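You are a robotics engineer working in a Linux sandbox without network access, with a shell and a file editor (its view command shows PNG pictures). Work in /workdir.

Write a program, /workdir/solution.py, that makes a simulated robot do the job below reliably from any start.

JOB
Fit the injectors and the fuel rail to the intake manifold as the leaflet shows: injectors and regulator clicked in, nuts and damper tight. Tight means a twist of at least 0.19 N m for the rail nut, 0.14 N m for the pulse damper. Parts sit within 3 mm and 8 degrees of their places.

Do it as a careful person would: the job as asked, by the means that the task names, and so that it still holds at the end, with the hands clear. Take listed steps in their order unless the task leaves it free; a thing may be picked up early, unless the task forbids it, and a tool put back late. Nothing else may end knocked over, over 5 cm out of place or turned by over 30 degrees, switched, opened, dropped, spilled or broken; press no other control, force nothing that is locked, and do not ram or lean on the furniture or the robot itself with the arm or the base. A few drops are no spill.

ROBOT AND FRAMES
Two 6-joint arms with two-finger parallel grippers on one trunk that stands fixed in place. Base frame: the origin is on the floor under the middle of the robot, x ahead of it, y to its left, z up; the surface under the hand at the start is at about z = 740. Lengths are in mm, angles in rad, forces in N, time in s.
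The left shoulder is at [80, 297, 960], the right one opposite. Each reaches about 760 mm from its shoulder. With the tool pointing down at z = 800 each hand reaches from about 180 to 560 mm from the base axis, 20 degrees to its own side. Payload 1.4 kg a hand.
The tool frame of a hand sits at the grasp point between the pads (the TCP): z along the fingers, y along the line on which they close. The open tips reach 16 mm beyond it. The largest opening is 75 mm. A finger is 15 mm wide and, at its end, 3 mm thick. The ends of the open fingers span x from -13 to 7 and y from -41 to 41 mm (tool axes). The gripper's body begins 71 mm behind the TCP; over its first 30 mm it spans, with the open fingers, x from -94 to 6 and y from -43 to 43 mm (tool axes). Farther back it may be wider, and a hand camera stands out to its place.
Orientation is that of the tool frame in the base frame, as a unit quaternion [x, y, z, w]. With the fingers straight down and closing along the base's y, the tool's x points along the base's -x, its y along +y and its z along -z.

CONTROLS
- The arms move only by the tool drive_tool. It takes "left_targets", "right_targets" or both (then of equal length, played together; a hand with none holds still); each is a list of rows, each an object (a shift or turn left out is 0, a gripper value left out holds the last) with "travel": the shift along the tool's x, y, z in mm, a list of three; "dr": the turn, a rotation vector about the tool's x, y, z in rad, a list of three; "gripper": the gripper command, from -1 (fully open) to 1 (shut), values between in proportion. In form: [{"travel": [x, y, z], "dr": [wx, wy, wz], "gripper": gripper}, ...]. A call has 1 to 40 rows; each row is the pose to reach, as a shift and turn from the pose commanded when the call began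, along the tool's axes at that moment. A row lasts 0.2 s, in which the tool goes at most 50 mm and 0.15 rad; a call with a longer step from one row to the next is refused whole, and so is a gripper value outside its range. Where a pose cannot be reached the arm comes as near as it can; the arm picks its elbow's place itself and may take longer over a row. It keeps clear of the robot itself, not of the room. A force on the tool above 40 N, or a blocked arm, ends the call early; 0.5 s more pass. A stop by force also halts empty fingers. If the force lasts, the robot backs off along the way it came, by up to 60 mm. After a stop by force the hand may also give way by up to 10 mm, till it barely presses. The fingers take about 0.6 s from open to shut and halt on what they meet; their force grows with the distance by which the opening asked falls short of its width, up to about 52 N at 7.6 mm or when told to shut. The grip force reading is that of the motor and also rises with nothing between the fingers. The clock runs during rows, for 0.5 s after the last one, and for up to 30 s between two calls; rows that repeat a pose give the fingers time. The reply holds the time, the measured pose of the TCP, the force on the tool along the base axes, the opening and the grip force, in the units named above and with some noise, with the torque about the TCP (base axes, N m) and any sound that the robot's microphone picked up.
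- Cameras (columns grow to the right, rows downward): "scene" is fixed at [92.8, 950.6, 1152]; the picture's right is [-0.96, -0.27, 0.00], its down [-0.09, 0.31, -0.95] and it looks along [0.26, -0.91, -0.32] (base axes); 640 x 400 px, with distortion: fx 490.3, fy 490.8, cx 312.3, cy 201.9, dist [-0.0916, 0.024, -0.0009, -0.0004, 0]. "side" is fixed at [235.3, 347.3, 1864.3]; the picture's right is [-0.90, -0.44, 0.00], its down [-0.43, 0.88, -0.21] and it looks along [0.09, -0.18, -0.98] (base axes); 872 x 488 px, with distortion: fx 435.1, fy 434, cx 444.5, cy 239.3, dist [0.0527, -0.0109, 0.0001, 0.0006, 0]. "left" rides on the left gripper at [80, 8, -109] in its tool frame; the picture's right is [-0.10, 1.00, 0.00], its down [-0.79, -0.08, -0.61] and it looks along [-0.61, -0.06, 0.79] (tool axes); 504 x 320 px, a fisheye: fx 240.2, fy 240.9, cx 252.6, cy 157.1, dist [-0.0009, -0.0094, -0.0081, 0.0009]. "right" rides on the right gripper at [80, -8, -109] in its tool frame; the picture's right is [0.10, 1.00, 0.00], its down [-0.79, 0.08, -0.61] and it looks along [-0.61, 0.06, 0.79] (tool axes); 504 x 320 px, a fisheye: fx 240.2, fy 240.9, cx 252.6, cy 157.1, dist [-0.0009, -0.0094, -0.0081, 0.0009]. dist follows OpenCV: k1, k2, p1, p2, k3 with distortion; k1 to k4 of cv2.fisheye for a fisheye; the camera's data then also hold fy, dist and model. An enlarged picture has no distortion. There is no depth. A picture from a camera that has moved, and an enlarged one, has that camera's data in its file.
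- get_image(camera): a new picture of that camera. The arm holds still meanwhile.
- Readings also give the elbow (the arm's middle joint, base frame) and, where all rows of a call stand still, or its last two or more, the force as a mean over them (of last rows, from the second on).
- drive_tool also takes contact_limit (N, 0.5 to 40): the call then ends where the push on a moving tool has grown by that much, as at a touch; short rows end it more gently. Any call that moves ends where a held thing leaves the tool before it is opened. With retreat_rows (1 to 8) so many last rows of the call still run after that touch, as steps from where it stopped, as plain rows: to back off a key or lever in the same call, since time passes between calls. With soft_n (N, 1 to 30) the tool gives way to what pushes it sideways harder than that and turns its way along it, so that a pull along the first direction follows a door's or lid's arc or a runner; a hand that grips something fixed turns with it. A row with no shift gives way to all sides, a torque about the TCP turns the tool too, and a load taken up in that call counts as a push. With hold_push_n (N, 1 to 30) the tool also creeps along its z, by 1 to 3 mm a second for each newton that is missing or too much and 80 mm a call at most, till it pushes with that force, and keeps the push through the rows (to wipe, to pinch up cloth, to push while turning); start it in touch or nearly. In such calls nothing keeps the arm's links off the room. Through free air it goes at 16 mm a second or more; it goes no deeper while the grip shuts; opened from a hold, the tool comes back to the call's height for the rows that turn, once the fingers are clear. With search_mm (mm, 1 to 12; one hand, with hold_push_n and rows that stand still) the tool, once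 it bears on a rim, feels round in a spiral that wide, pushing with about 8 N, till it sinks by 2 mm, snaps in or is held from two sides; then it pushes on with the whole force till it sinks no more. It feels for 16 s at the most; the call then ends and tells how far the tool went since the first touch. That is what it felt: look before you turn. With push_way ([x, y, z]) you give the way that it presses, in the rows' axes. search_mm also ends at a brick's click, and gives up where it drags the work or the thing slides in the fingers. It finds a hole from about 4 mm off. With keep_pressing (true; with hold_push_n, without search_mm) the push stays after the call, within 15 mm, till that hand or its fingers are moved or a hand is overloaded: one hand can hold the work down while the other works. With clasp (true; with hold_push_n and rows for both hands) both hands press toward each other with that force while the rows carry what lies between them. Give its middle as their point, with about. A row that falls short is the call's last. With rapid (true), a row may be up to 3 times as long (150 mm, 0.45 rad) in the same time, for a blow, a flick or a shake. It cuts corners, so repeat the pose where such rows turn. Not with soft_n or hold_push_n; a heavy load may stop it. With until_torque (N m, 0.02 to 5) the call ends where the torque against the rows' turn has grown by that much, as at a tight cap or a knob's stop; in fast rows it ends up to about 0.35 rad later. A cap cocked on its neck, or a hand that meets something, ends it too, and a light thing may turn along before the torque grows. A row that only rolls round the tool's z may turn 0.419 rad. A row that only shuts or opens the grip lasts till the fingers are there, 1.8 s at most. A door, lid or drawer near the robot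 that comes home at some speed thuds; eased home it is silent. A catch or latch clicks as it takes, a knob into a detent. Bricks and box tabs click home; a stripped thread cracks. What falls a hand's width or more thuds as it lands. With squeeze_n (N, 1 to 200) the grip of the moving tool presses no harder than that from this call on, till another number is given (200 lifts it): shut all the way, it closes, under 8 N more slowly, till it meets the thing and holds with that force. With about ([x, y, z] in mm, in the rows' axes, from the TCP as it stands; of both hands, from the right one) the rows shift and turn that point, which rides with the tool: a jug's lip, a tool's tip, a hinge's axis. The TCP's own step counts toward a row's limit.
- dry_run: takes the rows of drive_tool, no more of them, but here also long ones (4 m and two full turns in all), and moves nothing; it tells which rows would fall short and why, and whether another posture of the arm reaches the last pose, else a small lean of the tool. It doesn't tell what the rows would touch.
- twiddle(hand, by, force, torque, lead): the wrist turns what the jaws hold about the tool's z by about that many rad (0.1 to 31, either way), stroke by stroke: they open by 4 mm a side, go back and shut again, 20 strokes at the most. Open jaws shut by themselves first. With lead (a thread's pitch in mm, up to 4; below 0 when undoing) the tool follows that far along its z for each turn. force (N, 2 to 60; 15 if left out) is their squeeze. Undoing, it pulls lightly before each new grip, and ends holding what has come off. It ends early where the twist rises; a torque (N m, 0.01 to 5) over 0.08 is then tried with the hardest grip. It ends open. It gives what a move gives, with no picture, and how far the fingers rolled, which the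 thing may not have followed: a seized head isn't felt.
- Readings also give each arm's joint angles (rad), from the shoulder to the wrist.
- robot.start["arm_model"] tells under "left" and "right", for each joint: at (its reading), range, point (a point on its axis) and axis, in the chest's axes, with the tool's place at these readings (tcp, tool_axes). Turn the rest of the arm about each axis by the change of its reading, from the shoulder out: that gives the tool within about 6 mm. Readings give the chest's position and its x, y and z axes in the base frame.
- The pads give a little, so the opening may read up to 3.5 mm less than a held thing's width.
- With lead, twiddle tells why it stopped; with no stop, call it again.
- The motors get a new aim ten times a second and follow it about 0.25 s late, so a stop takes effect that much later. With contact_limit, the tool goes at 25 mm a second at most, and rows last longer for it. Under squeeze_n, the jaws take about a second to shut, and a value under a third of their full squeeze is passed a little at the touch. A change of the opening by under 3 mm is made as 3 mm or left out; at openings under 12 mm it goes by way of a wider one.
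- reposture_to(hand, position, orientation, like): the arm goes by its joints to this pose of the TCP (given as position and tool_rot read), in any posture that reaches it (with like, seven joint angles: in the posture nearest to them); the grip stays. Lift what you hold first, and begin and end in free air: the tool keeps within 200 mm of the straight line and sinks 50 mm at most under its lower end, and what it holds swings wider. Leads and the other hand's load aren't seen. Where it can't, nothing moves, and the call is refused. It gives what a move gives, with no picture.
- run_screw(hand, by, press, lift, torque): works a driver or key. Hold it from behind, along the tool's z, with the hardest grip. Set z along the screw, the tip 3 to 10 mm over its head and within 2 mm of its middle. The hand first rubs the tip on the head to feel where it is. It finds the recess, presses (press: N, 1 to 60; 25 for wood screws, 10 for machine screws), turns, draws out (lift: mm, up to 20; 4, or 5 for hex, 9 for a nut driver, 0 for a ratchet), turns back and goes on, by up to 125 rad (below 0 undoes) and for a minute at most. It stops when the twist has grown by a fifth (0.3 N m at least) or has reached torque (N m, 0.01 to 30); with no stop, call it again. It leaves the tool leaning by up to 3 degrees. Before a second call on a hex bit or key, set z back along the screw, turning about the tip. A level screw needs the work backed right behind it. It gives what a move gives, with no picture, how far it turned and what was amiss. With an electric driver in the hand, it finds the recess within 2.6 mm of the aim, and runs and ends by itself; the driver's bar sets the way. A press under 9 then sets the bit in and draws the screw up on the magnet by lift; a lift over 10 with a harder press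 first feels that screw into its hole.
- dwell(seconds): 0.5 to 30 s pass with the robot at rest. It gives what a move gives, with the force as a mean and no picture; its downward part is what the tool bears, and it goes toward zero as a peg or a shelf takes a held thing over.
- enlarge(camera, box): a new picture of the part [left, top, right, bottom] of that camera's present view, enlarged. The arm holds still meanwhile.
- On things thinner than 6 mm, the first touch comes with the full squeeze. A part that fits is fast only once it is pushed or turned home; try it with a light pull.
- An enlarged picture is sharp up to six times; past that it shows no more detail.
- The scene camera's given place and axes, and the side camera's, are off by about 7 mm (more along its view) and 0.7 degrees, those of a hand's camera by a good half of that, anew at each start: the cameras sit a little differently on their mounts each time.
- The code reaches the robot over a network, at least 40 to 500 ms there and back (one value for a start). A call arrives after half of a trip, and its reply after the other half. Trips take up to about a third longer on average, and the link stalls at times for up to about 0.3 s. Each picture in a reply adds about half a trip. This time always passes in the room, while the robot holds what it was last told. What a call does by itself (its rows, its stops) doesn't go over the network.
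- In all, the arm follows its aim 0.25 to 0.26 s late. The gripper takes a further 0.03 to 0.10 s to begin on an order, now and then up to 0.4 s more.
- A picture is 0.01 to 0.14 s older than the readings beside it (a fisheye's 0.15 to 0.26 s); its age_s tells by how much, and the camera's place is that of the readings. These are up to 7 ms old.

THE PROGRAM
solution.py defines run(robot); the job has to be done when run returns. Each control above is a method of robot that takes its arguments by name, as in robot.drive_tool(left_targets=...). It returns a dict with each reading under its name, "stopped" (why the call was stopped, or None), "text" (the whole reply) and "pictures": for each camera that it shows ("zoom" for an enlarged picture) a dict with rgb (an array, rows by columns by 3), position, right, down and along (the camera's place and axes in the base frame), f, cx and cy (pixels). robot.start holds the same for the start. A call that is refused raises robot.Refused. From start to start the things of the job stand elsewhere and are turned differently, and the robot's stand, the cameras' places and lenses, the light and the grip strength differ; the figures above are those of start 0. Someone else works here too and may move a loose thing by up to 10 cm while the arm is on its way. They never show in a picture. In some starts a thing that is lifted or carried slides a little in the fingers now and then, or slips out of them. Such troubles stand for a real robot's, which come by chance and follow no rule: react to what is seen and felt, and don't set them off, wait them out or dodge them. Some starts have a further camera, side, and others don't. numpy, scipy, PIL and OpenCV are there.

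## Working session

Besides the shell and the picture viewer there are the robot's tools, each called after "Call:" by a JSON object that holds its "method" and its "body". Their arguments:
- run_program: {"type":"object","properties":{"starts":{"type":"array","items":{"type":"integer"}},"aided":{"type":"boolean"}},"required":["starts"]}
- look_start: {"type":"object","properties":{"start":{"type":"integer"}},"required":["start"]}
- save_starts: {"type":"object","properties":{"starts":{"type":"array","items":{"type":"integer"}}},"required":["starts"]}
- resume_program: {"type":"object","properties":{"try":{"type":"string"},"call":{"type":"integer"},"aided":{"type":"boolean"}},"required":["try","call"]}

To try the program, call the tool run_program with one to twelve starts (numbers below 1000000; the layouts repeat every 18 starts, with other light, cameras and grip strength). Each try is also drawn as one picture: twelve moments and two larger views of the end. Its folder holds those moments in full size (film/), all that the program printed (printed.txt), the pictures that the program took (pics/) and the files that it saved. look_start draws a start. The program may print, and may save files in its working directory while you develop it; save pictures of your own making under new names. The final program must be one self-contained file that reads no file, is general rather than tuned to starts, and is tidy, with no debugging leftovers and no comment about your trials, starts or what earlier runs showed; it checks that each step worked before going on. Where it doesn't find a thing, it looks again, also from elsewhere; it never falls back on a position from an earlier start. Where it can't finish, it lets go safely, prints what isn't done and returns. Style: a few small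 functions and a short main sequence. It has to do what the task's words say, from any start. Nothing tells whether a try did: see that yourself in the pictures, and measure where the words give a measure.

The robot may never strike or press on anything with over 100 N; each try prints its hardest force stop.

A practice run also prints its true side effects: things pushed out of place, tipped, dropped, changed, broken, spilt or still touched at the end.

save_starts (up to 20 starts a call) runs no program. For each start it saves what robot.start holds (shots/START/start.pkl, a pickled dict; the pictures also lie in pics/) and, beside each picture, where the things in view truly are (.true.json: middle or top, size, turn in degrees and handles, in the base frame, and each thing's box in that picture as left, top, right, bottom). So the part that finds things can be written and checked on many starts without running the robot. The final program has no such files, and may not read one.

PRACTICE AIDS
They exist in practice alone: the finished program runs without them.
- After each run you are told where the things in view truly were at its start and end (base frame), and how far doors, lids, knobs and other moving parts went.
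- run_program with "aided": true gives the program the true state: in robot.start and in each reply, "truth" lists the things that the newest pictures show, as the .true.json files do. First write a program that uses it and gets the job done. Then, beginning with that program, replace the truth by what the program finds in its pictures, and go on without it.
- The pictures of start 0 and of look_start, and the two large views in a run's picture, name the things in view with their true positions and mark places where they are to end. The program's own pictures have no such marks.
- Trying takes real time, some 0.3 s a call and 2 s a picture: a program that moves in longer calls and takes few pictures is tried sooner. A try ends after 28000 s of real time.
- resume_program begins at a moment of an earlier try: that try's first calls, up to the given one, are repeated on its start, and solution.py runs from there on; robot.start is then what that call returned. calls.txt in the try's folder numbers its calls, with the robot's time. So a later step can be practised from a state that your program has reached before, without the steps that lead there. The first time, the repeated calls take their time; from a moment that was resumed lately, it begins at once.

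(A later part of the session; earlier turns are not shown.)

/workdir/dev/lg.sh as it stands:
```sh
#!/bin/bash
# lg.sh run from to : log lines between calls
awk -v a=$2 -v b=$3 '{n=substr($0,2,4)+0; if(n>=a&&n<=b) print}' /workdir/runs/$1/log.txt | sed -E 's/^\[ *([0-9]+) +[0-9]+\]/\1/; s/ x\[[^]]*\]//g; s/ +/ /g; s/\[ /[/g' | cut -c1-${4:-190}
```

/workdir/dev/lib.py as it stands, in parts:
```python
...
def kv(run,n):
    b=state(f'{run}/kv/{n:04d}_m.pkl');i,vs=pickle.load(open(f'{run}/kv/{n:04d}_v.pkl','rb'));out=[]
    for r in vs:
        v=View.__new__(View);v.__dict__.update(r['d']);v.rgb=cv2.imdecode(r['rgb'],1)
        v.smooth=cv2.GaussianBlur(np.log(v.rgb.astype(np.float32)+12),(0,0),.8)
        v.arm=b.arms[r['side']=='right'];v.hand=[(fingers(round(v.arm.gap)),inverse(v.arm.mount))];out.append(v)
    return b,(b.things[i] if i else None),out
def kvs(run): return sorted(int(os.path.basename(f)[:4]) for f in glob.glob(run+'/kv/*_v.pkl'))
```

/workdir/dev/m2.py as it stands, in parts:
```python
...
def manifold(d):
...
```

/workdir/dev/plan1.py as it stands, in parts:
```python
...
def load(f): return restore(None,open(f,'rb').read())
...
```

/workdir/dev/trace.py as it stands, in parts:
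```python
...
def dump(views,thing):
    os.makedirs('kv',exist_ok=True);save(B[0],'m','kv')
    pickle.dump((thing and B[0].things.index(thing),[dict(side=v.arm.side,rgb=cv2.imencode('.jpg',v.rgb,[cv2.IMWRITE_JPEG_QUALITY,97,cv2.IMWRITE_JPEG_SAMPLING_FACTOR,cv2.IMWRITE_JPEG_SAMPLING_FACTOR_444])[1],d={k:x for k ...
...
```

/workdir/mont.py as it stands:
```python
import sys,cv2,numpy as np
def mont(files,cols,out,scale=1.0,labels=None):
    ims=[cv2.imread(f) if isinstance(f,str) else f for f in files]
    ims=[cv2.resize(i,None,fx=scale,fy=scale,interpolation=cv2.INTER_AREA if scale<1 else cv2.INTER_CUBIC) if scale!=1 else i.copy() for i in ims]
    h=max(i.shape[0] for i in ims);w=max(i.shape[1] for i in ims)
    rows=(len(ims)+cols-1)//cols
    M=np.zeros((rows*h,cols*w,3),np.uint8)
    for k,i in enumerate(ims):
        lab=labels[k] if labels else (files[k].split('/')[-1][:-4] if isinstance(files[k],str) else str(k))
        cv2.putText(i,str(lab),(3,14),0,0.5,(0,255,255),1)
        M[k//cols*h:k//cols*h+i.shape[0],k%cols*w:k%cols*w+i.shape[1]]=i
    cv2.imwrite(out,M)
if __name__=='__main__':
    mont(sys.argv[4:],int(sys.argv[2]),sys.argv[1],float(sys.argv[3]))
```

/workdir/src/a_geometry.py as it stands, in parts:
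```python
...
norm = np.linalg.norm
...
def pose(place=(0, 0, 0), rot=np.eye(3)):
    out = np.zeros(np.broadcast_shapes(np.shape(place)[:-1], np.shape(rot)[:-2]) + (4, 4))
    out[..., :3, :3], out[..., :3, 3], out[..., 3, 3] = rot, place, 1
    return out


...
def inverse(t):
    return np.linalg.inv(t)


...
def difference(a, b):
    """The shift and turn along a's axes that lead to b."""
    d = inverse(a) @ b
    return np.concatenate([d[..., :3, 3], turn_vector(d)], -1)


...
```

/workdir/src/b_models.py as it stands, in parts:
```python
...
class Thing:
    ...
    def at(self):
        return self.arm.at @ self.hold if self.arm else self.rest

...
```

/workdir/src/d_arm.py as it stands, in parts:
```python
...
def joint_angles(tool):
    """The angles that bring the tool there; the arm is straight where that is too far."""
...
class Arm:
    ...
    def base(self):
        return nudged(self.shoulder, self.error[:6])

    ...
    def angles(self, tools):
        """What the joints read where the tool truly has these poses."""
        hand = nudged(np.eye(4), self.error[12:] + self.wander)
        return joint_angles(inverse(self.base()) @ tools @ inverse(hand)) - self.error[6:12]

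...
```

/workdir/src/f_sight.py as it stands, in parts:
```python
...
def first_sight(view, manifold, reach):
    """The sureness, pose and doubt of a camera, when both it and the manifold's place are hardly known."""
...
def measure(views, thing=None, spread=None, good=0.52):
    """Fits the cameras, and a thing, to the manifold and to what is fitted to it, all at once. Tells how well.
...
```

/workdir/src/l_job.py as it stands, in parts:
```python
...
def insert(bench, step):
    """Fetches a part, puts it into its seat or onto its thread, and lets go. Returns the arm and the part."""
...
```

```bash
cd /workdir; dev/lg.sh 048_start49 950 1000 200; python3 mont.py /tmp/a.png 4 0.75 runs/048_start49/ov/0993_m*.jpg runs/048_start49/ov/1004_m*.jpg runs/048_start49/ov/1013_m*.jpg runs/048_start49/ov/1044*.jpg; cat src/f_sight.py
```

```text
959 measure 0.63 1.8s l[0.1 0.5 -0. ] r[-0.3 -0.3 -0.8] [-0.4 132.3 36.2] z[0.01 -0. 1. ]
959 seated True true [516.0, 82.0, 816.0] -88.0 0
959 FITTED injector 1413s cpu 134s mem 327M
960 grip right spacer h27 t0.45 [-83.4 -328.6 27.1] z[0.01 0.01 1. ]
964 look right spacer 0.69 moved [-7.5 -1.6 -0.5] [-90.7 -330.2 26.7] z[0. 0.01 1. ]
969 look right spacer 0.76 moved [1.3 -0.5 -0.4] [-89.5 -330.7 26.3] z[0.01 0.01 1. ]
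971 gripped r F [0.6 0.1 -0.3] gap 17.7 [-87.7 -331.2 54.8]
974 hold right 0.73 [0.6 -0.8 -2.1 -0.7 -0.2 -0.1] gap 17.4
982 measure 0.61 1.4s r[-3.8 0.2 -1.2] l[-1.6 -0.7 -1.1] hold[0.5 0. 0.4 0.5 0.4 0. ] [19. -88.8 159.9] z[-0.01 -0. 1. ]
993 measure 0.60 1.4s r[-4.3 -2.2 -2.4] l[-0.2 0.9 -0.8] hold[0.1 0.1 -0. 0.6 -0.1 0.1] [23.1 -89.8 152.5] z[-0.01 0.01 1. ]


# ---------------------------------------------------------------- finding things

@functools.lru_cache(maxsize=3)
def edge_maps(view, blur):
    """For each of eight directions, how much more of an edge across it each pixel is than its surroundings."""
    dx, dy = (cv2.Sobel(view.smooth, cv2.CV_32F, *order) / 4 for order in ((1, 0), (0, 1)))
    xx, xy, yy = ((a * b).sum(-1) for a, b in ((dx, dx), (dx, dy), (dy, dy)))
    maps = []
    for a in np.arange(8) * np.pi / 8:
        share = (xx * np.cos(a) ** 2 + xy * np.sin(2 * a) + yy * np.sin(a) ** 2) / (xx + yy + 1e-9)
        edge = (share ** 3 * (xx + yy) / (xx + yy + 0.04)).astype(np.float32)
        maps.append(cv2.GaussianBlur(edge, (0, 0), blur) - cv2.blur(edge, (41, 41)))
    return np.array(maps)


def screens_for(view, but):
    """What may hide a thing in a view, with poses in the camera's frame."""
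    back = inverse(view.at)
    others = [(thing.shape, back @ thing.at) for thing in view.arm.things if thing is not but]
    other_hand = view.arm.other
    return view.hand + others + [(shape, back @ other_hand.at) for shape in (fingers(round(other_hand.gap)), HAND_BODY)]


def edge_scores(view, maps, outline, pixels):
    """How well an outline lies on edges, for many places in the picture of its points."""
    bins = np.round(np.arctan2(outline.normal[:, 1], outline.normal[:, 0]) * 8 / np.pi).astype(int) % 8
    whole = np.clip(pixels.round().astype(int), 0, view.size - 1)
    return (maps[bins, whole[..., 1], whole[..., 0]] * view.inside(pixels)).sum(-1) / (len(bins) + 5)


def sureness(outlines):
    sure = np.concatenate([outline.sure for outline in outlines])
    return sure.sum() / (len(sure) + 8)


def first_sight(view, manifold, reach):
    """The sureness, pose and doubt of a camera, when both it and the manifold's place are hardly known."""
    maps, guesses, fits = edge_maps(view, 2.2), [], []
    shifts = grid(np.arange(-reach, reach, 4.5), np.arange(-1.4 * reach, 1.4 * reach, 4.5), [0])
    for yaw in np.arange(-0.24, 0.25, 0.04):
        at = manifold.at @ upright([0, 0, 0], yaw)
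        outline = Outline(view, manifold.shape, inverse(view.at) @ at, step=14)
        scores = edge_scores(view, maps, outline, view.project(apply(at, outline.points) + shifts[:, None]))
        guesses += [(scores[i], shifted(at, shifts[i])) for i in np.argsort(-scores)[:60]]
    for _, at in apart(guesses, 25)[:8]:
        camera = manifold.at @ inverse(at) @ view.at
        swings = [difference(camera, turned(camera, axis * 1e-3, manifold.middle)) * 70 for axis in np.eye(3)]
        root = np.transpose([*np.eye(6)[:3] * 12, *swings])
        numbers, doubt, outlines = fit(
            lambda x: [(view, manifold.shape, inverse(nudged(camera, root @ x)) @ manifold.at, view.hand)],
            np.ones(6), [22, 16, 10, 5])
        fits.append((sureness(outlines), nudged(camera, root @ numbers), root @ doubt @ root.T))
    return max(fits, key=lambda found: found[0])


def apart(guesses, gap):
    """The best guesses (score, pose), without those that lie near a better one."""
    kept = []
    for score, at in sorted(guesses, key=lambda guess: -guess[0]):
        if all(norm(at[:3, 3] - other[:3, 3]) + 40 * norm(at[:3, :3] - other[:3, :3]) > gap for _, other in kept):
            kept.append((score, at))
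    return kept


def play_of(thing, spread=None):
    """The axes, in a thing's frame, along and about which its pose is in doubt, and by how much."""
    if not thing.arm:
        return pose(thing.shape.middle), spread or [0.8, 0.8, 0.5, 0.002, 0.025, 0.004]
    tool, spine = inverse(thing.hold), thing.kind.spine[:3, 2]
    axes = frame(apply(tool, PINCH), spine, np.cross(tool[:3, 1], spine))
    return axes, [3, 1, 5, 0.01, 0.05, 0.004] if thing.kind is RAIL else [2, 1, 2, 0.02, 0.06, 0.04]


def measure(views, thing=None, spread=None, good=0.52):
    """Fits the cameras, and a thing, to the manifold and to what is fitted to it, all at once. Tells how well.

    It starts anew from elsewhere, some times, till the fit is good.
    """
    arms, things = list(dict.fromkeys(view.arm for view in views)), views[0].arm.things
    free = [other for other in things if other is thing or other.fitted and other.kind is RAIL]
    shown = [things[0], *free] + [other for other in things if other.fitted and other.kind is INJECTOR and other not in free]
    roots, plays = [arm.root() for arm in arms], [play_of(other, spread if other is thing else None) for other in free]
    screens = {(view, other): screens_for(view, other) for view in views for other in shown}

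    def poses(x):
        steps = iter(x.reshape(-1, 6))
        at = {arm: nudged(arm.at @ arm.mount, root @ next(steps)) for arm, root in zip(arms, roots)}
        for other, (axes, _) in zip(free, plays):
            base = other.seat if other.fitted else other.rest
            base = at[other.arm] @ inverse(other.arm.mount) @ other.hold if other.arm else base
            at[other] = base @ nudged(axes, next(steps)) @ inverse(axes)
        return at

    def placed(x):
        at = poses(x)
        backs = {arm: inverse(at[arm]) for arm in arms}
        return [(view, other.shape, backs[view.arm] @ at.get(other, other.rest), screens[view, other])
                for view in views for other in shown]

    def attempt(spans, start=None):
        numbers, doubt, outlines = fit(placed, spread, spans, start)
        groups = [[o for o in outlines if o.view.arm is arm and o.shape is not (thing and thing.shape)] for arm in arms]
        groups += [outlines[shown.index(thing)::len(shown)]] if thing else []
        return [sureness(group) for group in groups], numbers, doubt

    spread, wide = np.concatenate([np.ones(6 * len(arms))] + [play for _, play in plays]), [9, 5, 2.5, 1.2]
    things_still = np.where(np.arange(len(spread)) < 6 * len(arms), 1, 0.02)
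    found = [attempt([1.5, 1.2], fit(placed, spread * things_still, wide[:3])[0]), attempt(wide)]
    for count, start in enumerate([*np.random.default_rng(0).normal(0, spread, (8, len(spread))), None]):
        sure, numbers, doubt = max(found, key=lambda one: min(one[0]) + one[0][-1])
        if start is None or min(sure) > 0.52 and sure[-1] > good:
            break
        found.append(attempt(wide[1:], numbers + start * (things_still < 1)) if count % 2 else attempt(wide, start))
    if min(sure) > 0.38:
        at = poses(numbers)
        for i, (arm, root) in enumerate(zip(arms, roots)):
            arm.learn(at[arm], root @ doubt[6 * i:6 * i + 6, 6 * i:6 * i + 6] @ root.T)
        for other in free:
            other.rest, other.hold = at[other], inverse(other.arm.at) @ at[other] if other.arm else None
        for view in views:
            view.at = at[view.arm]
    return min(sure)


def twist_of(views, thing):
    """By how much a thing is turned about its axis from its known pose, going by the part that sticks out of it."""
    stub, yaws, scores = Shape(thing.shape[-1]), np.arange(-30, 31) * 0.02, 0
    for view in (view for view in views if view.model != "fisheye"):
        local, maps = inverse(view.at) @ thing.at, edge_maps(view, 1.5)
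        screens = screens_for(view, thing) + [(Shape(*thing.shape[:-1]), local)]
        outlines = [Outline(view, stub, local @ upright(0 * Z, yaw), screens, 1.5) for yaw in yaws]
        scores = scores + np.array([edge_scores(view, maps, outline, outline.origin) for outline in outlines])
    return yaws[np.argmax(scores)] if np.ndim(scores) else 0.0


def pictures(arm, points, size):
    """A whole picture, and enlarged ones of those points that the camera can see."""
    arm.rest()
    whole = arm.picture()
    return [whole] + [arm.picture(point, size) for point in np.array(points)[in_sight(whole, points)]]


def fit_mount(arm):
    """Learns from the fingers' outlines how the camera sits on the hand."""
    views = []
    for gap in (22, 75):
        arm.jaws(gap)
        arm.rest()
        views.append((arm.picture(apply(arm.at, [-8, 0, 0]), 125), fingers(round(arm.gap, 1))))
    mount = arm.mount
    numbers, _, outlines = fit(lambda x: [(view, shape, inverse(nudged(mount, x)), [], 1.0) for view, shape in views],
                               [3] * 3 + [0.005] * 3, [8, 4, 1.8, 1])
    if sureness(outlines) > 0.4:
        arm.mount = nudged(mount, numbers)
```

View /tmp/a.png

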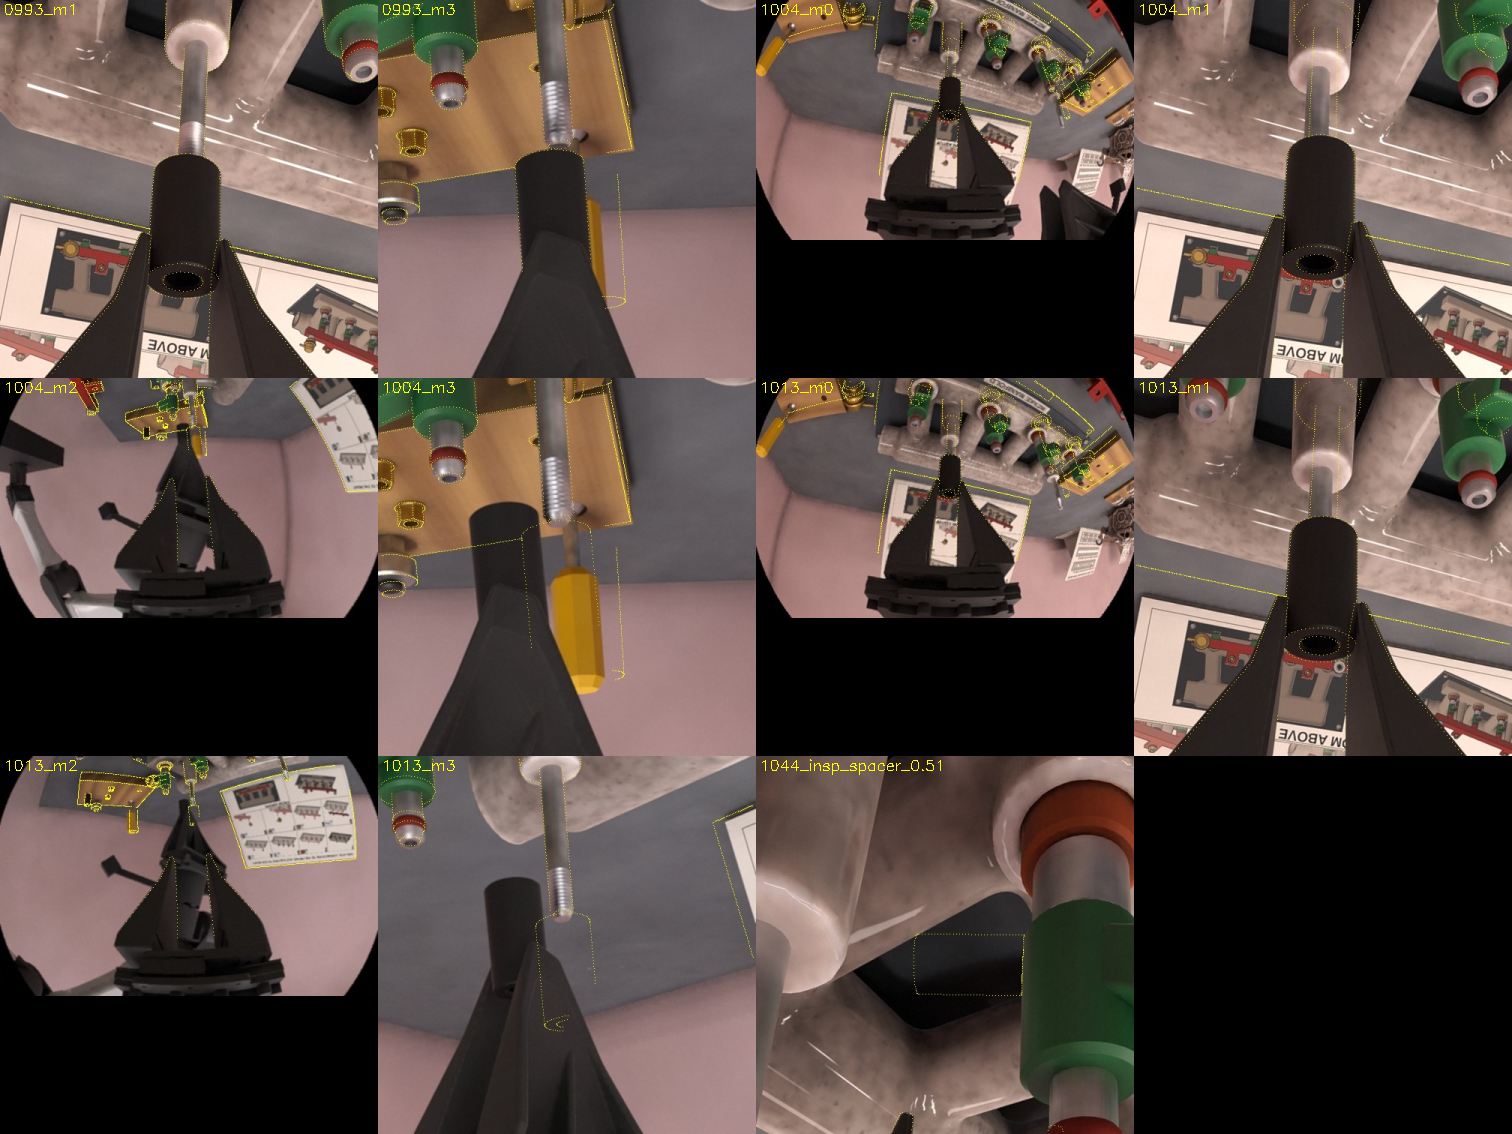

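```bash
cd /workdir; cat > /tmp/t.py <<'E'
import sys;sys.path.insert(0,'/workdir/dev')
from lib import *
run='/workdir/runs/048_start49'
ref=None
for n in [k for k in kvs(run) if 950<k<1135]:
    b,t,vs=kv(run,n);a=b.arms[1];v=[x for x in vs if x.arm is a and x.model=='fisheye']
    if not v: continue
    s,cam,d=first_sight(v[0],b.manifold,40)
    tool=cam@inverse(a.mount)
    if ref is None: ref=a.error.copy(),a.base()
    e=a.error.copy();w=a.wander.copy();a.error=ref[0];a.wander=w*0
    dq=a.angles(tool)-a.q
    print(n,f'{s:.2f}','q',a.q.round(3),'dq deg',np.degrees(dq).round(1),'err',(tool[:3,3]-a.tool(a.q)[:3,3]).round(1),'F',a.force,a.moment)
E
OMP_NUM_THREADS=1 python3 /tmp/t.py
```

```text
959 0.66 q [ 0.38  0.4   1.6   0.64 -0.53 -0.67] dq deg [ 0.1 -1.2  2.5 -2.2  0.2  0.5] err [-2.8 -1.  -1.4] F [-1.  -0.6 -0.1] [-0.03  0.04  0.  ]
982 0.69 q [0.32 0.89 0.74 1.18 0.05 0.01] dq deg [ 0.1 -2.3  4.7 -2.9 -0.   0.3] err [-3.5  0.7 -1.8] F [0.2 0.4 0.2] [-0.04  0.04 -0.01]
993 0.68 q [0.32 0.98 0.59 1.24 0.05 0.01] dq deg [ 0.  -4.7  9.8 -5.3 -0.   0.5] err [-7.6 -1.6 -4.1] F [1.  0.8 0.4] [ 0.   -0.01 -0.01]
1004 0.67 q [0.31 1.1  0.35 1.38 0.03 0.01] dq deg [  0.2 -12.9  26.7 -13.3   0.    0.3] err [-20.1  -3.8  -9.6] F [3.6 0.3 0.5] [-0.01  0.07  0.03]
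1013 0.67 q [0.32 1.08 0.38 1.36 0.03 0.01] dq deg [  0.1 -13.9  28.9 -14.2  -0.1   0.3] err [-25.2  -6.7 -12.6] F [ 2.3  0.5 -0.3] [-0.01  0.04  0.  ]
1022 0.67 q [0.32 1.08 0.38 1.36 0.03 0.01] dq deg [  0.1 -14.6  30.3 -15.1  -0.1   0.3] err [-26.   -6.9 -12.5] F [ 0.9  0.9 -0.5] [-0.01  0.03 -0.06]
1073 0.68 q [ 0.25  0.74  1.05  0.92 -0.29 -0.49] dq deg [ 0.4 -0.8  0.   0.9  1.   0.8] err [-3.6 -0.1  5.5] F [-1.9  0.1 -0.9] [0.01 0.03 0.  ]
1084 0.67 q [ 0.25  0.75  1.07  0.89 -0.28 -0.5 ] dq deg [ 0.1 -1.2  0.9  0.2  0.9  0.7] err [-3.5 -2.   4.8] F [ 0.5 -0.2 -0.3] [-0.03  0.02  0.04]
1095 0.67 q [ 0.25  0.77  1.03  0.93 -0.28 -0.5 ] dq deg [ 0.4 -0.9  0.3  0.7  1.   0.8] err [-3.8  0.3  5.4] F [-2.6 -0.4 -1.1] [ 0.02 -0.01 -0.01]
1106 0.67 q [ 0.25  0.76  1.06  0.91 -0.28 -0.51] dq deg [ 0.4 -0.8 -0.1  1.1  1.1  0.7] err [-3.5 -0.2  5.8] F [ 2.9  0.5 -0.1] [-0.03  0.03 -0.02]
1116 0.67 q [ 0.25  0.76  1.05  0.92 -0.28 -0.51] dq deg [ 0.3 -1.1  0.6  0.5  0.9  0.7] err [-3.8 -0.3  5.6] F [-1.1 -0.6  0.2] [-0.01  0.04 -0.02]
1131 0.60 q [ 0.22  0.66  1.31  0.76 -0.3  -0.53] dq deg [ 0.1  0.2 -0.4  0.1 -0.3  0.2] err [0.6 1.8 0.2] F [ 1.9  0.6 -0.5] [ 0.02 -0.02  0.  ]
```

```bash
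cd /workdir; cat > /tmp/t.py <<'E'
import sys;sys.path.insert(0,'/workdir/dev')
from lib import *
run='/workdir/runs/048_start49'
for n in [982,993,1004,1013,1022,1073]:
    b,t,vs=kv(run,n);a=b.arms[1];v=[x for x in vs if x.arm is a and x.model=='fisheye']
    s,cam,d=first_sight(v[0],b.manifold,40)
    tool=cam@inverse(a.mount)
    print(n,'read',a.read[:3,3].round(1),'model',a.at[:3,3].round(1),'seen',tool[:3,3].round(1),'e',a.error[:3].round(1),np.degrees(a.error[3:12]).round(1),a.wander[:3].round(1))
E
OMP_NUM_THREADS=1 python3 /tmp/t.py; sed -n 993,1005p runs/048_start49/calls.txt
```

```text
982 read [ 548.6 -145.   932.2] model [ 537.6 -134.7  939.2] seen [ 534.2 -134.   937.5] e [-39.1   2.5   9.2] [-0.3  0.4 -0.1 -0.2  0.3  0.1 -6.7 -0.1  1.9] [0. 0. 0.]
993 read [ 557.3 -143.5  927.6] model [ 542.6 -133.   933.1] seen [ 538.8 -134.8  930.2] e [-39.4   2.4   8.8] [-0.3  0.4 -0.1 -0.2  0.3 -0.  -6.6 -0.1  1.9] [ 3.4  1.1 -0.4]
1004 read [ 559.9 -142.6  927.4] model [ 540.8 -134.4  930. ] seen [ 529.2 -136.2  924. ] e [-40.2   2.4   8. ] [-0.3  0.4 -0.1 -0.2  0.4 -0.3 -6.4 -0.1  1.9] [ 7.9  0.2 -0.1]
1013 read [ 560.4 -141.8  927.5] model [ 541.3 -133.6  930.1] seen [ 524.5 -138.3  921.1] e [-40.2   2.4   8. ] [-0.3  0.4 -0.1 -0.2  0.4 -0.3 -6.4 -0.1  1.9] [ 7.9  0.2 -0.1]
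1022 read [ 560.5 -141.8  927.7] model [ 541.4 -133.6  930.4] seen [ 523.8 -138.5  921.4] e [-40.2   2.4   8. ] [-0.3  0.4 -0.1 -0.2  0.4 -0.3 -6.4 -0.1  1.9] [ 7.9  0.2 -0.1]
1073 read [ 553.3 -147.4  926.5] model [ 539.9 -138.9  936.5] seen [ 537.1 -138.8  942.3] e [-40.2   2.4   8. ] [-0.3  0.4 -0.1 -0.2  0.4 -0.3 -6.4 -0.1  1.9] [ 0.  0. -0.]
993 1460.2 s enlarge
994 1462.5 s drive_tool
995 1463.5 s drive_tool
996 1464.7 s drive_tool
997 1465.7 s drive_tool
998 1466.7 s drive_tool
999 1468.0 s dwell
1000 1468.3 s get_image
1001 1468.7 s enlarge
1002 1470.2 s dwell
1003 1470.5 s get_image
1004 1470.9 s enlarge
1005 1475.8 s dwell
```

```bash
cd /workdir; cat > dev/gather.py <<'E'
import sys;sys.path.insert(0,'/workdir/dev')
from lib import *
run=sys.argv[1];out=[];seen=[]
for n in kvs(run):
    b,t,vs=kv(run,n)
    new=[a for a in dict.fromkeys(v.arm for v in vs) if not any(s==a.side and norm(q-a.q)<0.06 for s,q in seen)]
    if not new: continue
    r=measure(vs,t)
    for a in new:
        if r>0.45: cam=a.at@a.mount
        else:
            v=[x for x in vs if x.arm is a and x.model=='fisheye'][0];s,cam,d=first_sight(v,b.manifold,40)
            if s<0.6: continue
        seen.append((a.side,a.q));out.append(dict(n=n,side=a.side,q=a.q,read=a.read,tool=inverse(b.manifold.at)@cam@inverse(a.mount),man=b.manifold.at,r=r,load=a.load and a.load.kind.name))
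pickle.dump(out,open(f'/tmp/g_{os.path.basename(run)}.pkl','wb'));print(run,len(out))
E
export OMP_NUM_THREADS=1; (python3 dev/gather.py runs/048_start49; python3 dev/gather.py runs/048_start48; python3 dev/gather.py runs/048_start50) & (python3 dev/gather.py runs/048_start38;python3 dev/gather.py runs/048_start41;python3 dev/gather.py runs/048_start51); wait
```

```text
runs/048_start49 58
runs/048_start38 91
runs/048_start41 70
runs/048_start48 94
runs/048_start50 26
runs/048_start51 67
```

```bash
cd /workdir; cat > /tmp/t.py <<'E'
import sys;sys.path.insert(0,'/workdir/dev')
from lib import *
M={'49':(525,-50),'50':(475,0)}
for s in M:
  G=pickle.load(open(f'/tmp/g_048_start{s}.pkl','rb'))
  for side in ('right',) if s=='49' else ('right','left'):
    sh=pose([60,300*(1 if side=='left' else -1),960])
    for g in sorted([g for g in G if g['side']==side],key=lambda g:g['q'][2]):
        true=pose([*M[s],740])@g['tool'];dq=joint_angles(inverse(sh)@true)-g['q']
        print(s,side[0],g['n'],g['q'],'dq',np.degrees(dq).round(1),'dp',(true[:3,3]-g['read'][:3,3]).round(1),'rot',np.degrees(difference(g['read'],true)[3:]).round(1))
E
python3 /tmp/t.py | sed -E 's/ +/ /g; s/\[ /[/g'
```

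```text
49 r 1004 [0.31 1.1 0.35 1.38 0.03 0.01] dq [0.6 -21.9 42.1 -25.9 -0.6 2.8] dp [-23.1 1.5 -3.5] rot [-1. -5.6 2.4]
49 r 993 [0.32 0.98 0.59 1.24 0.05 0.01] dq [0.4 -15. 27.5 -19.3 -0.6 2.6] dp [-11.4 3.4 3. ] rot [-0.9 -6.8 2.6]
49 r 609 [0.17 1.11 0.67 1.46 -0.01 1.42] dq [-0.1 -13.1 24.5 -18.2 0.4 2.5] dp [-5.3 -3.1 -1.5] rot [-6.7 -1.3 2.6]
49 r 670 [0.22 1.01 0.71 1.37 -0.24 -1. ] dq [0.3 -10.1 18.1 -13. -0.7 1.7] dp [-8.1 3.9 1.6] rot [3.5 -3.2 0.2]
49 r 982 [0.32 0.89 0.74 1.17 0.05 0.01] dq [0.4 -11.5 20.1 -15.4 -0.6 2.6] dp [-7. 5.7 5.8] rot [-1. -6.8 2.5]
49 r 592 [0.17 1.06 0.78 1.39 -0.01 1.42] dq [-0.1 -11.3 20.8 -16.4 0.5 2.4] dp [-3. -2.5 -0.4] rot [-6.8 -1.4 2.5]
49 r 557 [0.16 1.11 0.79 1.32 -0.01 1.42] dq [-0.2 -11.2 20.6 -16.5 0.4 2.3] dp [-2.8 -2.9 0.7] rot [-6.9 -1.2 2.4]
49 r 659 [0.23 0.94 0.81 1.31 -0.24 -0.98] dq [0.3 -8.6 14.9 -11.4 -0.7 1.8] dp [-6.2 4. 3.2] rot [3.6 -3.4 0.3]
49 r 535 [0.16 1.07 0.84 1.31 -0.01 1.43] dq [-0.1 -10.3 18.9 -15.4 0.2 2.2] dp [-2.1 -1.5 1.3] rot [-6.8 -1.1 2.2]
49 r 56 [0.63 0.86 0.85 1.34 0.53 1.14] dq [1.3 -8.6 14.5 -11.9 0. 3.2] dp [-5.7 10.5 4. ] rot [-5.5 -2.2 5.1]
49 r 1073 [0.25 0.74 1.05 0.92 -0.29 -0.49] dq [0.3 -7.4 11.5 -9.9 -0.6 2.6] dp [-6.2 4.5 11.1] rot [1.8 -5.2 0.7]
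49 r 820 [0.51 0.81 1.16 0.65 -0.15 -0.24] dq [1. -6.9 11.7 -11.1 -0. 2.9] dp [-8.8 8.2 11.9] rot [0.8 -6.1 1.1]
49 r 1131 [0.22 0.66 1.31 0.76 -0.3 -0.53] dq [0.3 -6.3 9.4 -9. -0.6 2.5] dp [-5. 4.5 10.8] rot [2.1 -5.2 0.5]
49 r 858 [0.49 0.72 1.31 0.57 -0.17 -0.25] dq [1.1 -6.1 9.9 -10.1 -0.1 2.9] dp [-8.8 9.8 12. ] rot [0.7 -6. 0.9]
49 r 748 [0.35 0.67 1.38 0.59 -0.25 -0.39] dq [0.6 -6.2 9.5 -9.5 -0.3 2.7] dp [-6.5 6.4 12.4] rot [1.5 -5.7 0.7]
49 r 1418 [0.67 0.72 1.41 0.09 0.37 0.17] dq [1.8 -5.8 9.5 -10. 0.7 2.7] dp [-16.4 9.7 20.2] rot [-2. -6. 4.1]
49 r 772 [0.33 0.59 1.52 0.54 -0.27 -0.41] dq [0.7 -5.8 8.5 -9. -0.3 2.7] dp [-6.5 7.3 11.8] rot [1.5 -5.6 0.4]
49 r 921 [0.38 0.42 1.58 0.64 -0.53 -0.68] dq [0.9 -5.7 7.2 -7.7 -0.1 3. ] dp [-8.6 6.6 12.6] rot [2.5 -4.3 -0.7]
49 r 52 [0.23 0.4 1.62 0.75 -0.25 -0.54] dq [0.2 -5.2 6.5 -7.1 -0.8 2.4] dp [-2.2 4.8 9.4] rot [2. -5.3 0.7]
49 r 426 [0.11 0.51 1.65 0.64 -0.67 -0.96] dq [-0.1 -5.3 7.1 -7.3 -0.6 1.9] dp [-5.5 1.1 10.3] rot [3.2 -3. -1.5]
49 r 1498 [0.69 0.65 1.76 -0.18 0.37 0.21] dq [1.7 -4.5 7.7 -9.6 1.1 2.8] dp [-13.8 8.3 19.5] rot [-1.8 -6. 4.2]
49 r 154 [0.82 0.55 1.77 0.07 0.35 0.22] dq [2.3 -4.1 5.8 -7.2 1. 3.5] dp [-14.1 14. 16.7] rot [-2. -5.4 3.9]
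49 r 236 [0.85 0.32 1.84 0.36 0.33 0.29] dq [2.7 -4.3 5.4 -7. 1.1 3.8] dp [-13.3 15.6 13.6] rot [-2.5 -5.8 3.8]
49 r 450 [0.02 0.34 1.94 0.76 -0.76 -1.32] dq [-0.5 -5.9 6.6 -6.2 -0.2 1.4] dp [-6.7 -2.4 7.4] rot [4.1 -1.2 -2. ]
49 r 311 [0.31 -0.11 1.96 0.78 -0.27 -0.43] dq [0.1 -4.1 2.5 -4. -1.2 2.4] dp [0. 5.6 13.6] rot [1. -5.3 0.9]
49 r 263 [0.52 -0.19 2.01 0.75 -0.04 -0.09] dq [1.3 -4.3 2.2 -3.7 -0.5 3.4] dp [-3.1 10.8 15.2] rot [-0.8 -5.8 2.2]
49 r 338 [0.1 0.34 2.05 0.16 -0.64 -0.68] dq [-0.3 -5.6 6.3 -6.3 -0.7 1.8] dp [-8.3 -0.2 16. ] rot [2.4 -4. -1.4]
50 r 52 [0.74 0.85 0.82 1.33 0.45 1.11] dq [-0.9 4.3 -7.4 5.1 1. -2.9] dp [6.8 -9.3 -1.8] rot [2.5 0.1 -3. ]
50 r 60 [0.73 0.79 0.92 1.24 0.44 1.12] dq [-0.8 3.8 -6.1 4.4 1.1 -2.8] dp [6.5 -8.7 -2.5] rot [2.6 -0.1 -3. ]
50 r 56 [0.41 0.42 1.54 0.76 -0.23 -0.29] dq [-0.3 -7.9 15.8 -12.7 0.9 -3. ] dp [-16.7 -14.5 -15.9] rot [2.4 -4.2 -3.8]
50 r 196 [0.96 0.61 1.58 0.21 0.38 0.44] dq [0.9 -4.1 12. -12.2 2.3 -5.6] dp [-9.5 -16.7 -9. ] rot [-0.1 -4.6 -4.5]
50 r 242 [1.05 0.37 1.65 0.48 0.39 0.57] dq [0.4 -1.1 6.1 -5.6 3.1 -4. ] dp [1.1 -13.8 -16.5] rot [2.1 -2. -4.1]
50 r 487 [-0.05 0.12 1.86 0.85 -0.6 -1.13] dq [-0.5 3.4 -3. 3.3 -0.2 -2.3] dp [2.4 -3.3 -6.7] rot [-2.5 1. 0.1]
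50 r 357 [0.59 -0.23 2.02 0.69 -0.15 -0.12] dq [-0.9 1.9 -0.2 0.7 0.6 -2.6] dp [5. -7. -10.8] rot [0.7 2.4 -1.5]
50 r 427 [0.28 0.22 2.06 0.27 -0.61 -0.7 ] dq [-0.2 2.6 -3. 3.6 1. -1.7] dp [4. -3.9 -7.4] rot [-0.8 2.7 0.2]
50 r 268 [0.56 -0.07 2.31 0.07 -0.22 -0.06] dq [-0.1 -0.1 6.6 -8. 1.5 -3.2] dp [-2.8 -10.3 -22.5] rot [1.7 -1.2 -3.5]
50 r 382 [0.56 -0.35 2.63 -0.06 -0.04 0.02] dq [-2.6 3.9 -1.1 -0.2 -1.9 -3.9] dp [9.2 -8.7 -12.2] rot [0.1 2.5 -2.2]
50 r 452 [0.17 -0.54 2.72 0.09 -0.32 -0.25] dq [-5.2 5.4 0.7 -3.5 -5.6 -2.4] dp [5.7 -10.3 -16.4] rot [-1.9 0.7 1.7]
50 l 452 [-0.85 1.2 0.68 0.81 -0.3 -0.48] dq [-1. -3.9 7.3 -5.9 -1.1 -2.4] dp [-4.8 -7.6 5.4] rot [0.7 -2.6 -2.3]
50 l 463 [-0.84 1.16 0.76 0.74 -0.29 -0.48] dq [-1.1 -3.5 6.6 -5.6 -1.2 -2.4] dp [-5.3 -8.1 5.4] rot [0.7 -2.7 -2.2]
50 l 287 [-0.62 1.05 0.89 1.27 0.02 1.76] dq [-1.2 -2.5 4.4 -3.7 -0.5 -2.2] dp [-5.1 -6.2 2. ] rot [-1.7 0.9 -1. ]
50 l 487 [-0.86 1.03 0.93 0.7 -0.29 -0.5 ] dq [-0.8 -2.7 4.9 -4.7 -1.2 -2.3] dp [-2.7 -6.3 5. ] rot [0.6 -2.7 -2.3]
50 l 357 [-0.62 0.98 0.93 1.27 -0.01 1.76] dq [-1. -2.4 4.3 -3.6 -0.4 -2.3] dp [-5. -5.6 1.6] rot [-1.7 0.7 -1.3]
50 l 279 [-0.63 1.02 0.98 1.2 -0.03 1.75] dq [-0.9 -2.4 4.3 -3.7 -0.5 -2.4] dp [-4.6 -4.3 1.5] rot [-1.7 0.8 -1.5]
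50 l 268 [-0.62 0.98 1.03 1.17 0.03 1.76] dq [-1.1 -2.5 4.3 -3.7 -0.6 -2.4] dp [-5.1 -5.2 2.3] rot [-1.8 0.9 -1.3]
50 l 25 [-0.79 0.75 1.06 1.27 -0.53 -1.34] dq [-1. -2.6 3.8 -3.7 -1.5 -2.6] dp [-0. -5.8 4.1] rot [2.3 -1.9 -3. ]
50 l 242 [-0.27 0.86 1.17 1.21 0.04 -1.56] dq [-0.5 -4.1 7. -6.5 -1.7 -2.2] dp [0.5 0.8 -1.1] rot [3.6 -1.7 -1.7]
50 l 207 [-0.28 0.87 1.22 1.13 0.04 -1.56] dq [-0.5 -3.7 6.3 -6.4 -1.6 -2.2] dp [2.4 0.5 -0.3] rot [3.8 -1.6 -1.6]
50 l 196 [-0.29 0.86 1.24 1.09 0.01 -1.58] dq [-0.4 -3.4 6.1 -5.9 -1.9 -2.2] dp [1.6 2.3 -1. ] rot [3.3 -1.8 -1.9]
50 l 382 [-0.66 0.8 1.42 0.37 0.08 0.13] dq [-1.2 -2.5 4.2 -4.8 -1.7 -2.3] dp [-4.7 -6.7 5.8] rot [-1.3 -2.9 -1.1]
50 l 393 [-0.65 0.81 1.45 0.31 0.1 0.12] dq [-1.1 -2.1 3.5 -4. -1.5 -2.3] dp [-4.1 -6. 5.6] rot [-1.1 -2.4 -1.2]
50 l 427 [-0.64 0.68 1.58 0.3 0.12 0.12] dq [-1.2 -2. 3. -3.5 -1.7 -2.5] dp [-4.6 -6.6 6.3] rot [-1.2 -2.3 -1.2]
50 l 21 [-0.39 0.23 1.87 0.58 0.21 0.36] dq [-1.2 -2.6 2.4 -2.6 -1.6 -2.6] dp [-3. -4.6 6.6] rot [-1.8 -2.1 -1. ]
```

```bash
cd /workdir; grep -E "measure" runs/048_start50/log.txt | sed -E 's/^\[ *([0-9]+) +[0-9]+\]/\1/; s/ [zx]\[[^]]*\]//g; s/ +/ /g; s/\[ /[/g; s/hold.*//' | head -42; python3 mont.py /tmp/a.png 3 1 runs/048_start50/ov/0052_m*.jpg runs/048_start50/ov/0056_m*.jpg runs/048_start50/ov/0060_m*.jpg  runs/048_start50/ov/0196_m*.jpg;  ls runs/048_start50/ov/00[56]*
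```

```text
21 measure 0.73 0.2s l[-9. -1.5 -0.2] 
25 measure 0.73 0.2s l[0.8 4. -4.1] 
29 measure 0.72 0.2s l[-1.2 -1.8 1. ] 
52 measure 0.41 0.8s r[2.7 4.3 1.9] 
56 measure 0.53 0.3s r[11.2 3.3 -6.5] 
60 measure 0.40 0.7s r[-4.8 -3.9 8.1] 
196 measure 0.49 2.3s l[3.5 1.5 0.8] r[15.6 -1.5 -12.4] 
207 measure 0.65 0.5s l[1. -1.7 1.2] r[6.9 1.4 1.3] 
218 measure 0.66 0.5s l[-1.7 -1. 0.4] r[2.5 0.1 2.1] 
226 measure 0.65 0.9s l[-0.2 -0.3 0.2] r[1. 0. 0.6] 
242 measure 0.61 0.6s l[-0.2 1.4 -1. ] r[9.2 -4. 0.5] [-0. 132.6 42.5]
268 measure 0.57 0.9s l[-2.3 -1.3 -1.4] r[8.9 -5.8 -0.1] 
279 measure 0.60 0.7s l[0.7 0.9 -0.6] r[5.4 2.3 4.9] 
287 measure 0.62 0.6s l[-0.6 -2. 0.8] r[1.2 1.8 6. ] 
298 measure 0.60 0.6s l[0.2 0.7 -0.7] r[2.3 0.2 0.6] 
309 measure 0.63 0.6s l[-0.1 -0.4 0.3] r[-0.1 0.1 0. ] 
320 measure 0.62 0.6s l[-0.2 0.4 -0.1] r[0.7 0. 0.1] 
331 measure 0.63 0.9s l[0.5 0.2 -0. ] r[-0.9 0.1 0.4] 
342 measure 0.61 0.6s l[-0.4 -0.1 0.1] r[0.3 0.2 -0.1] 
357 measure 0.61 0.6s l[-0.1 -0.3 -0.4] r[16.4 4.9 -0.2] [-0.5 43.7 42.7]
382 measure 0.57 0.6s l[-2.1 1.1 -1.3] r[8.9 1. -2.4] 
393 measure 0.59 0.5s l[0.7 0.5 -0.4] r[0.6 -0.6 1.3] 
402 measure 0.60 0.5s l[1. 1. 0.3] r[0.4 0.1 0.7] 
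412 measure 0.59 0.5s l[-0.5 -1. 0.1] r[0.3 0.1 0.5] 
427 measure 0.65 0.6s l[-1.1 -0.4 0.1] r[-3. -2.6 2.9] [-0.2 -44.3 42.6]
452 measure 0.55 0.6s l[-2.2 1.6 -0.7] r[3.4 0.7 -7.4] 
463 measure 0.56 0.6s l[-0.5 -0.7 -0.3] r[0.8 -0.6 0.2] 
472 measure 0.56 0.6s l[0.1 0.1 0.1] r[1.3 0. 0.1] 
487 measure 0.65 0.6s l[2.4 2.2 -0.7] r[3.1 0.1 3.6] [0.6 -132. 42.9]
runs/048_start50/ov/0052_m0.jpg
runs/048_start50/ov/0052_m1.jpg
runs/048_start50/ov/0056_m1.jpg
runs/048_start50/ov/0060_m0.jpg
runs/048_start50/ov/0060_m1.jpg
```

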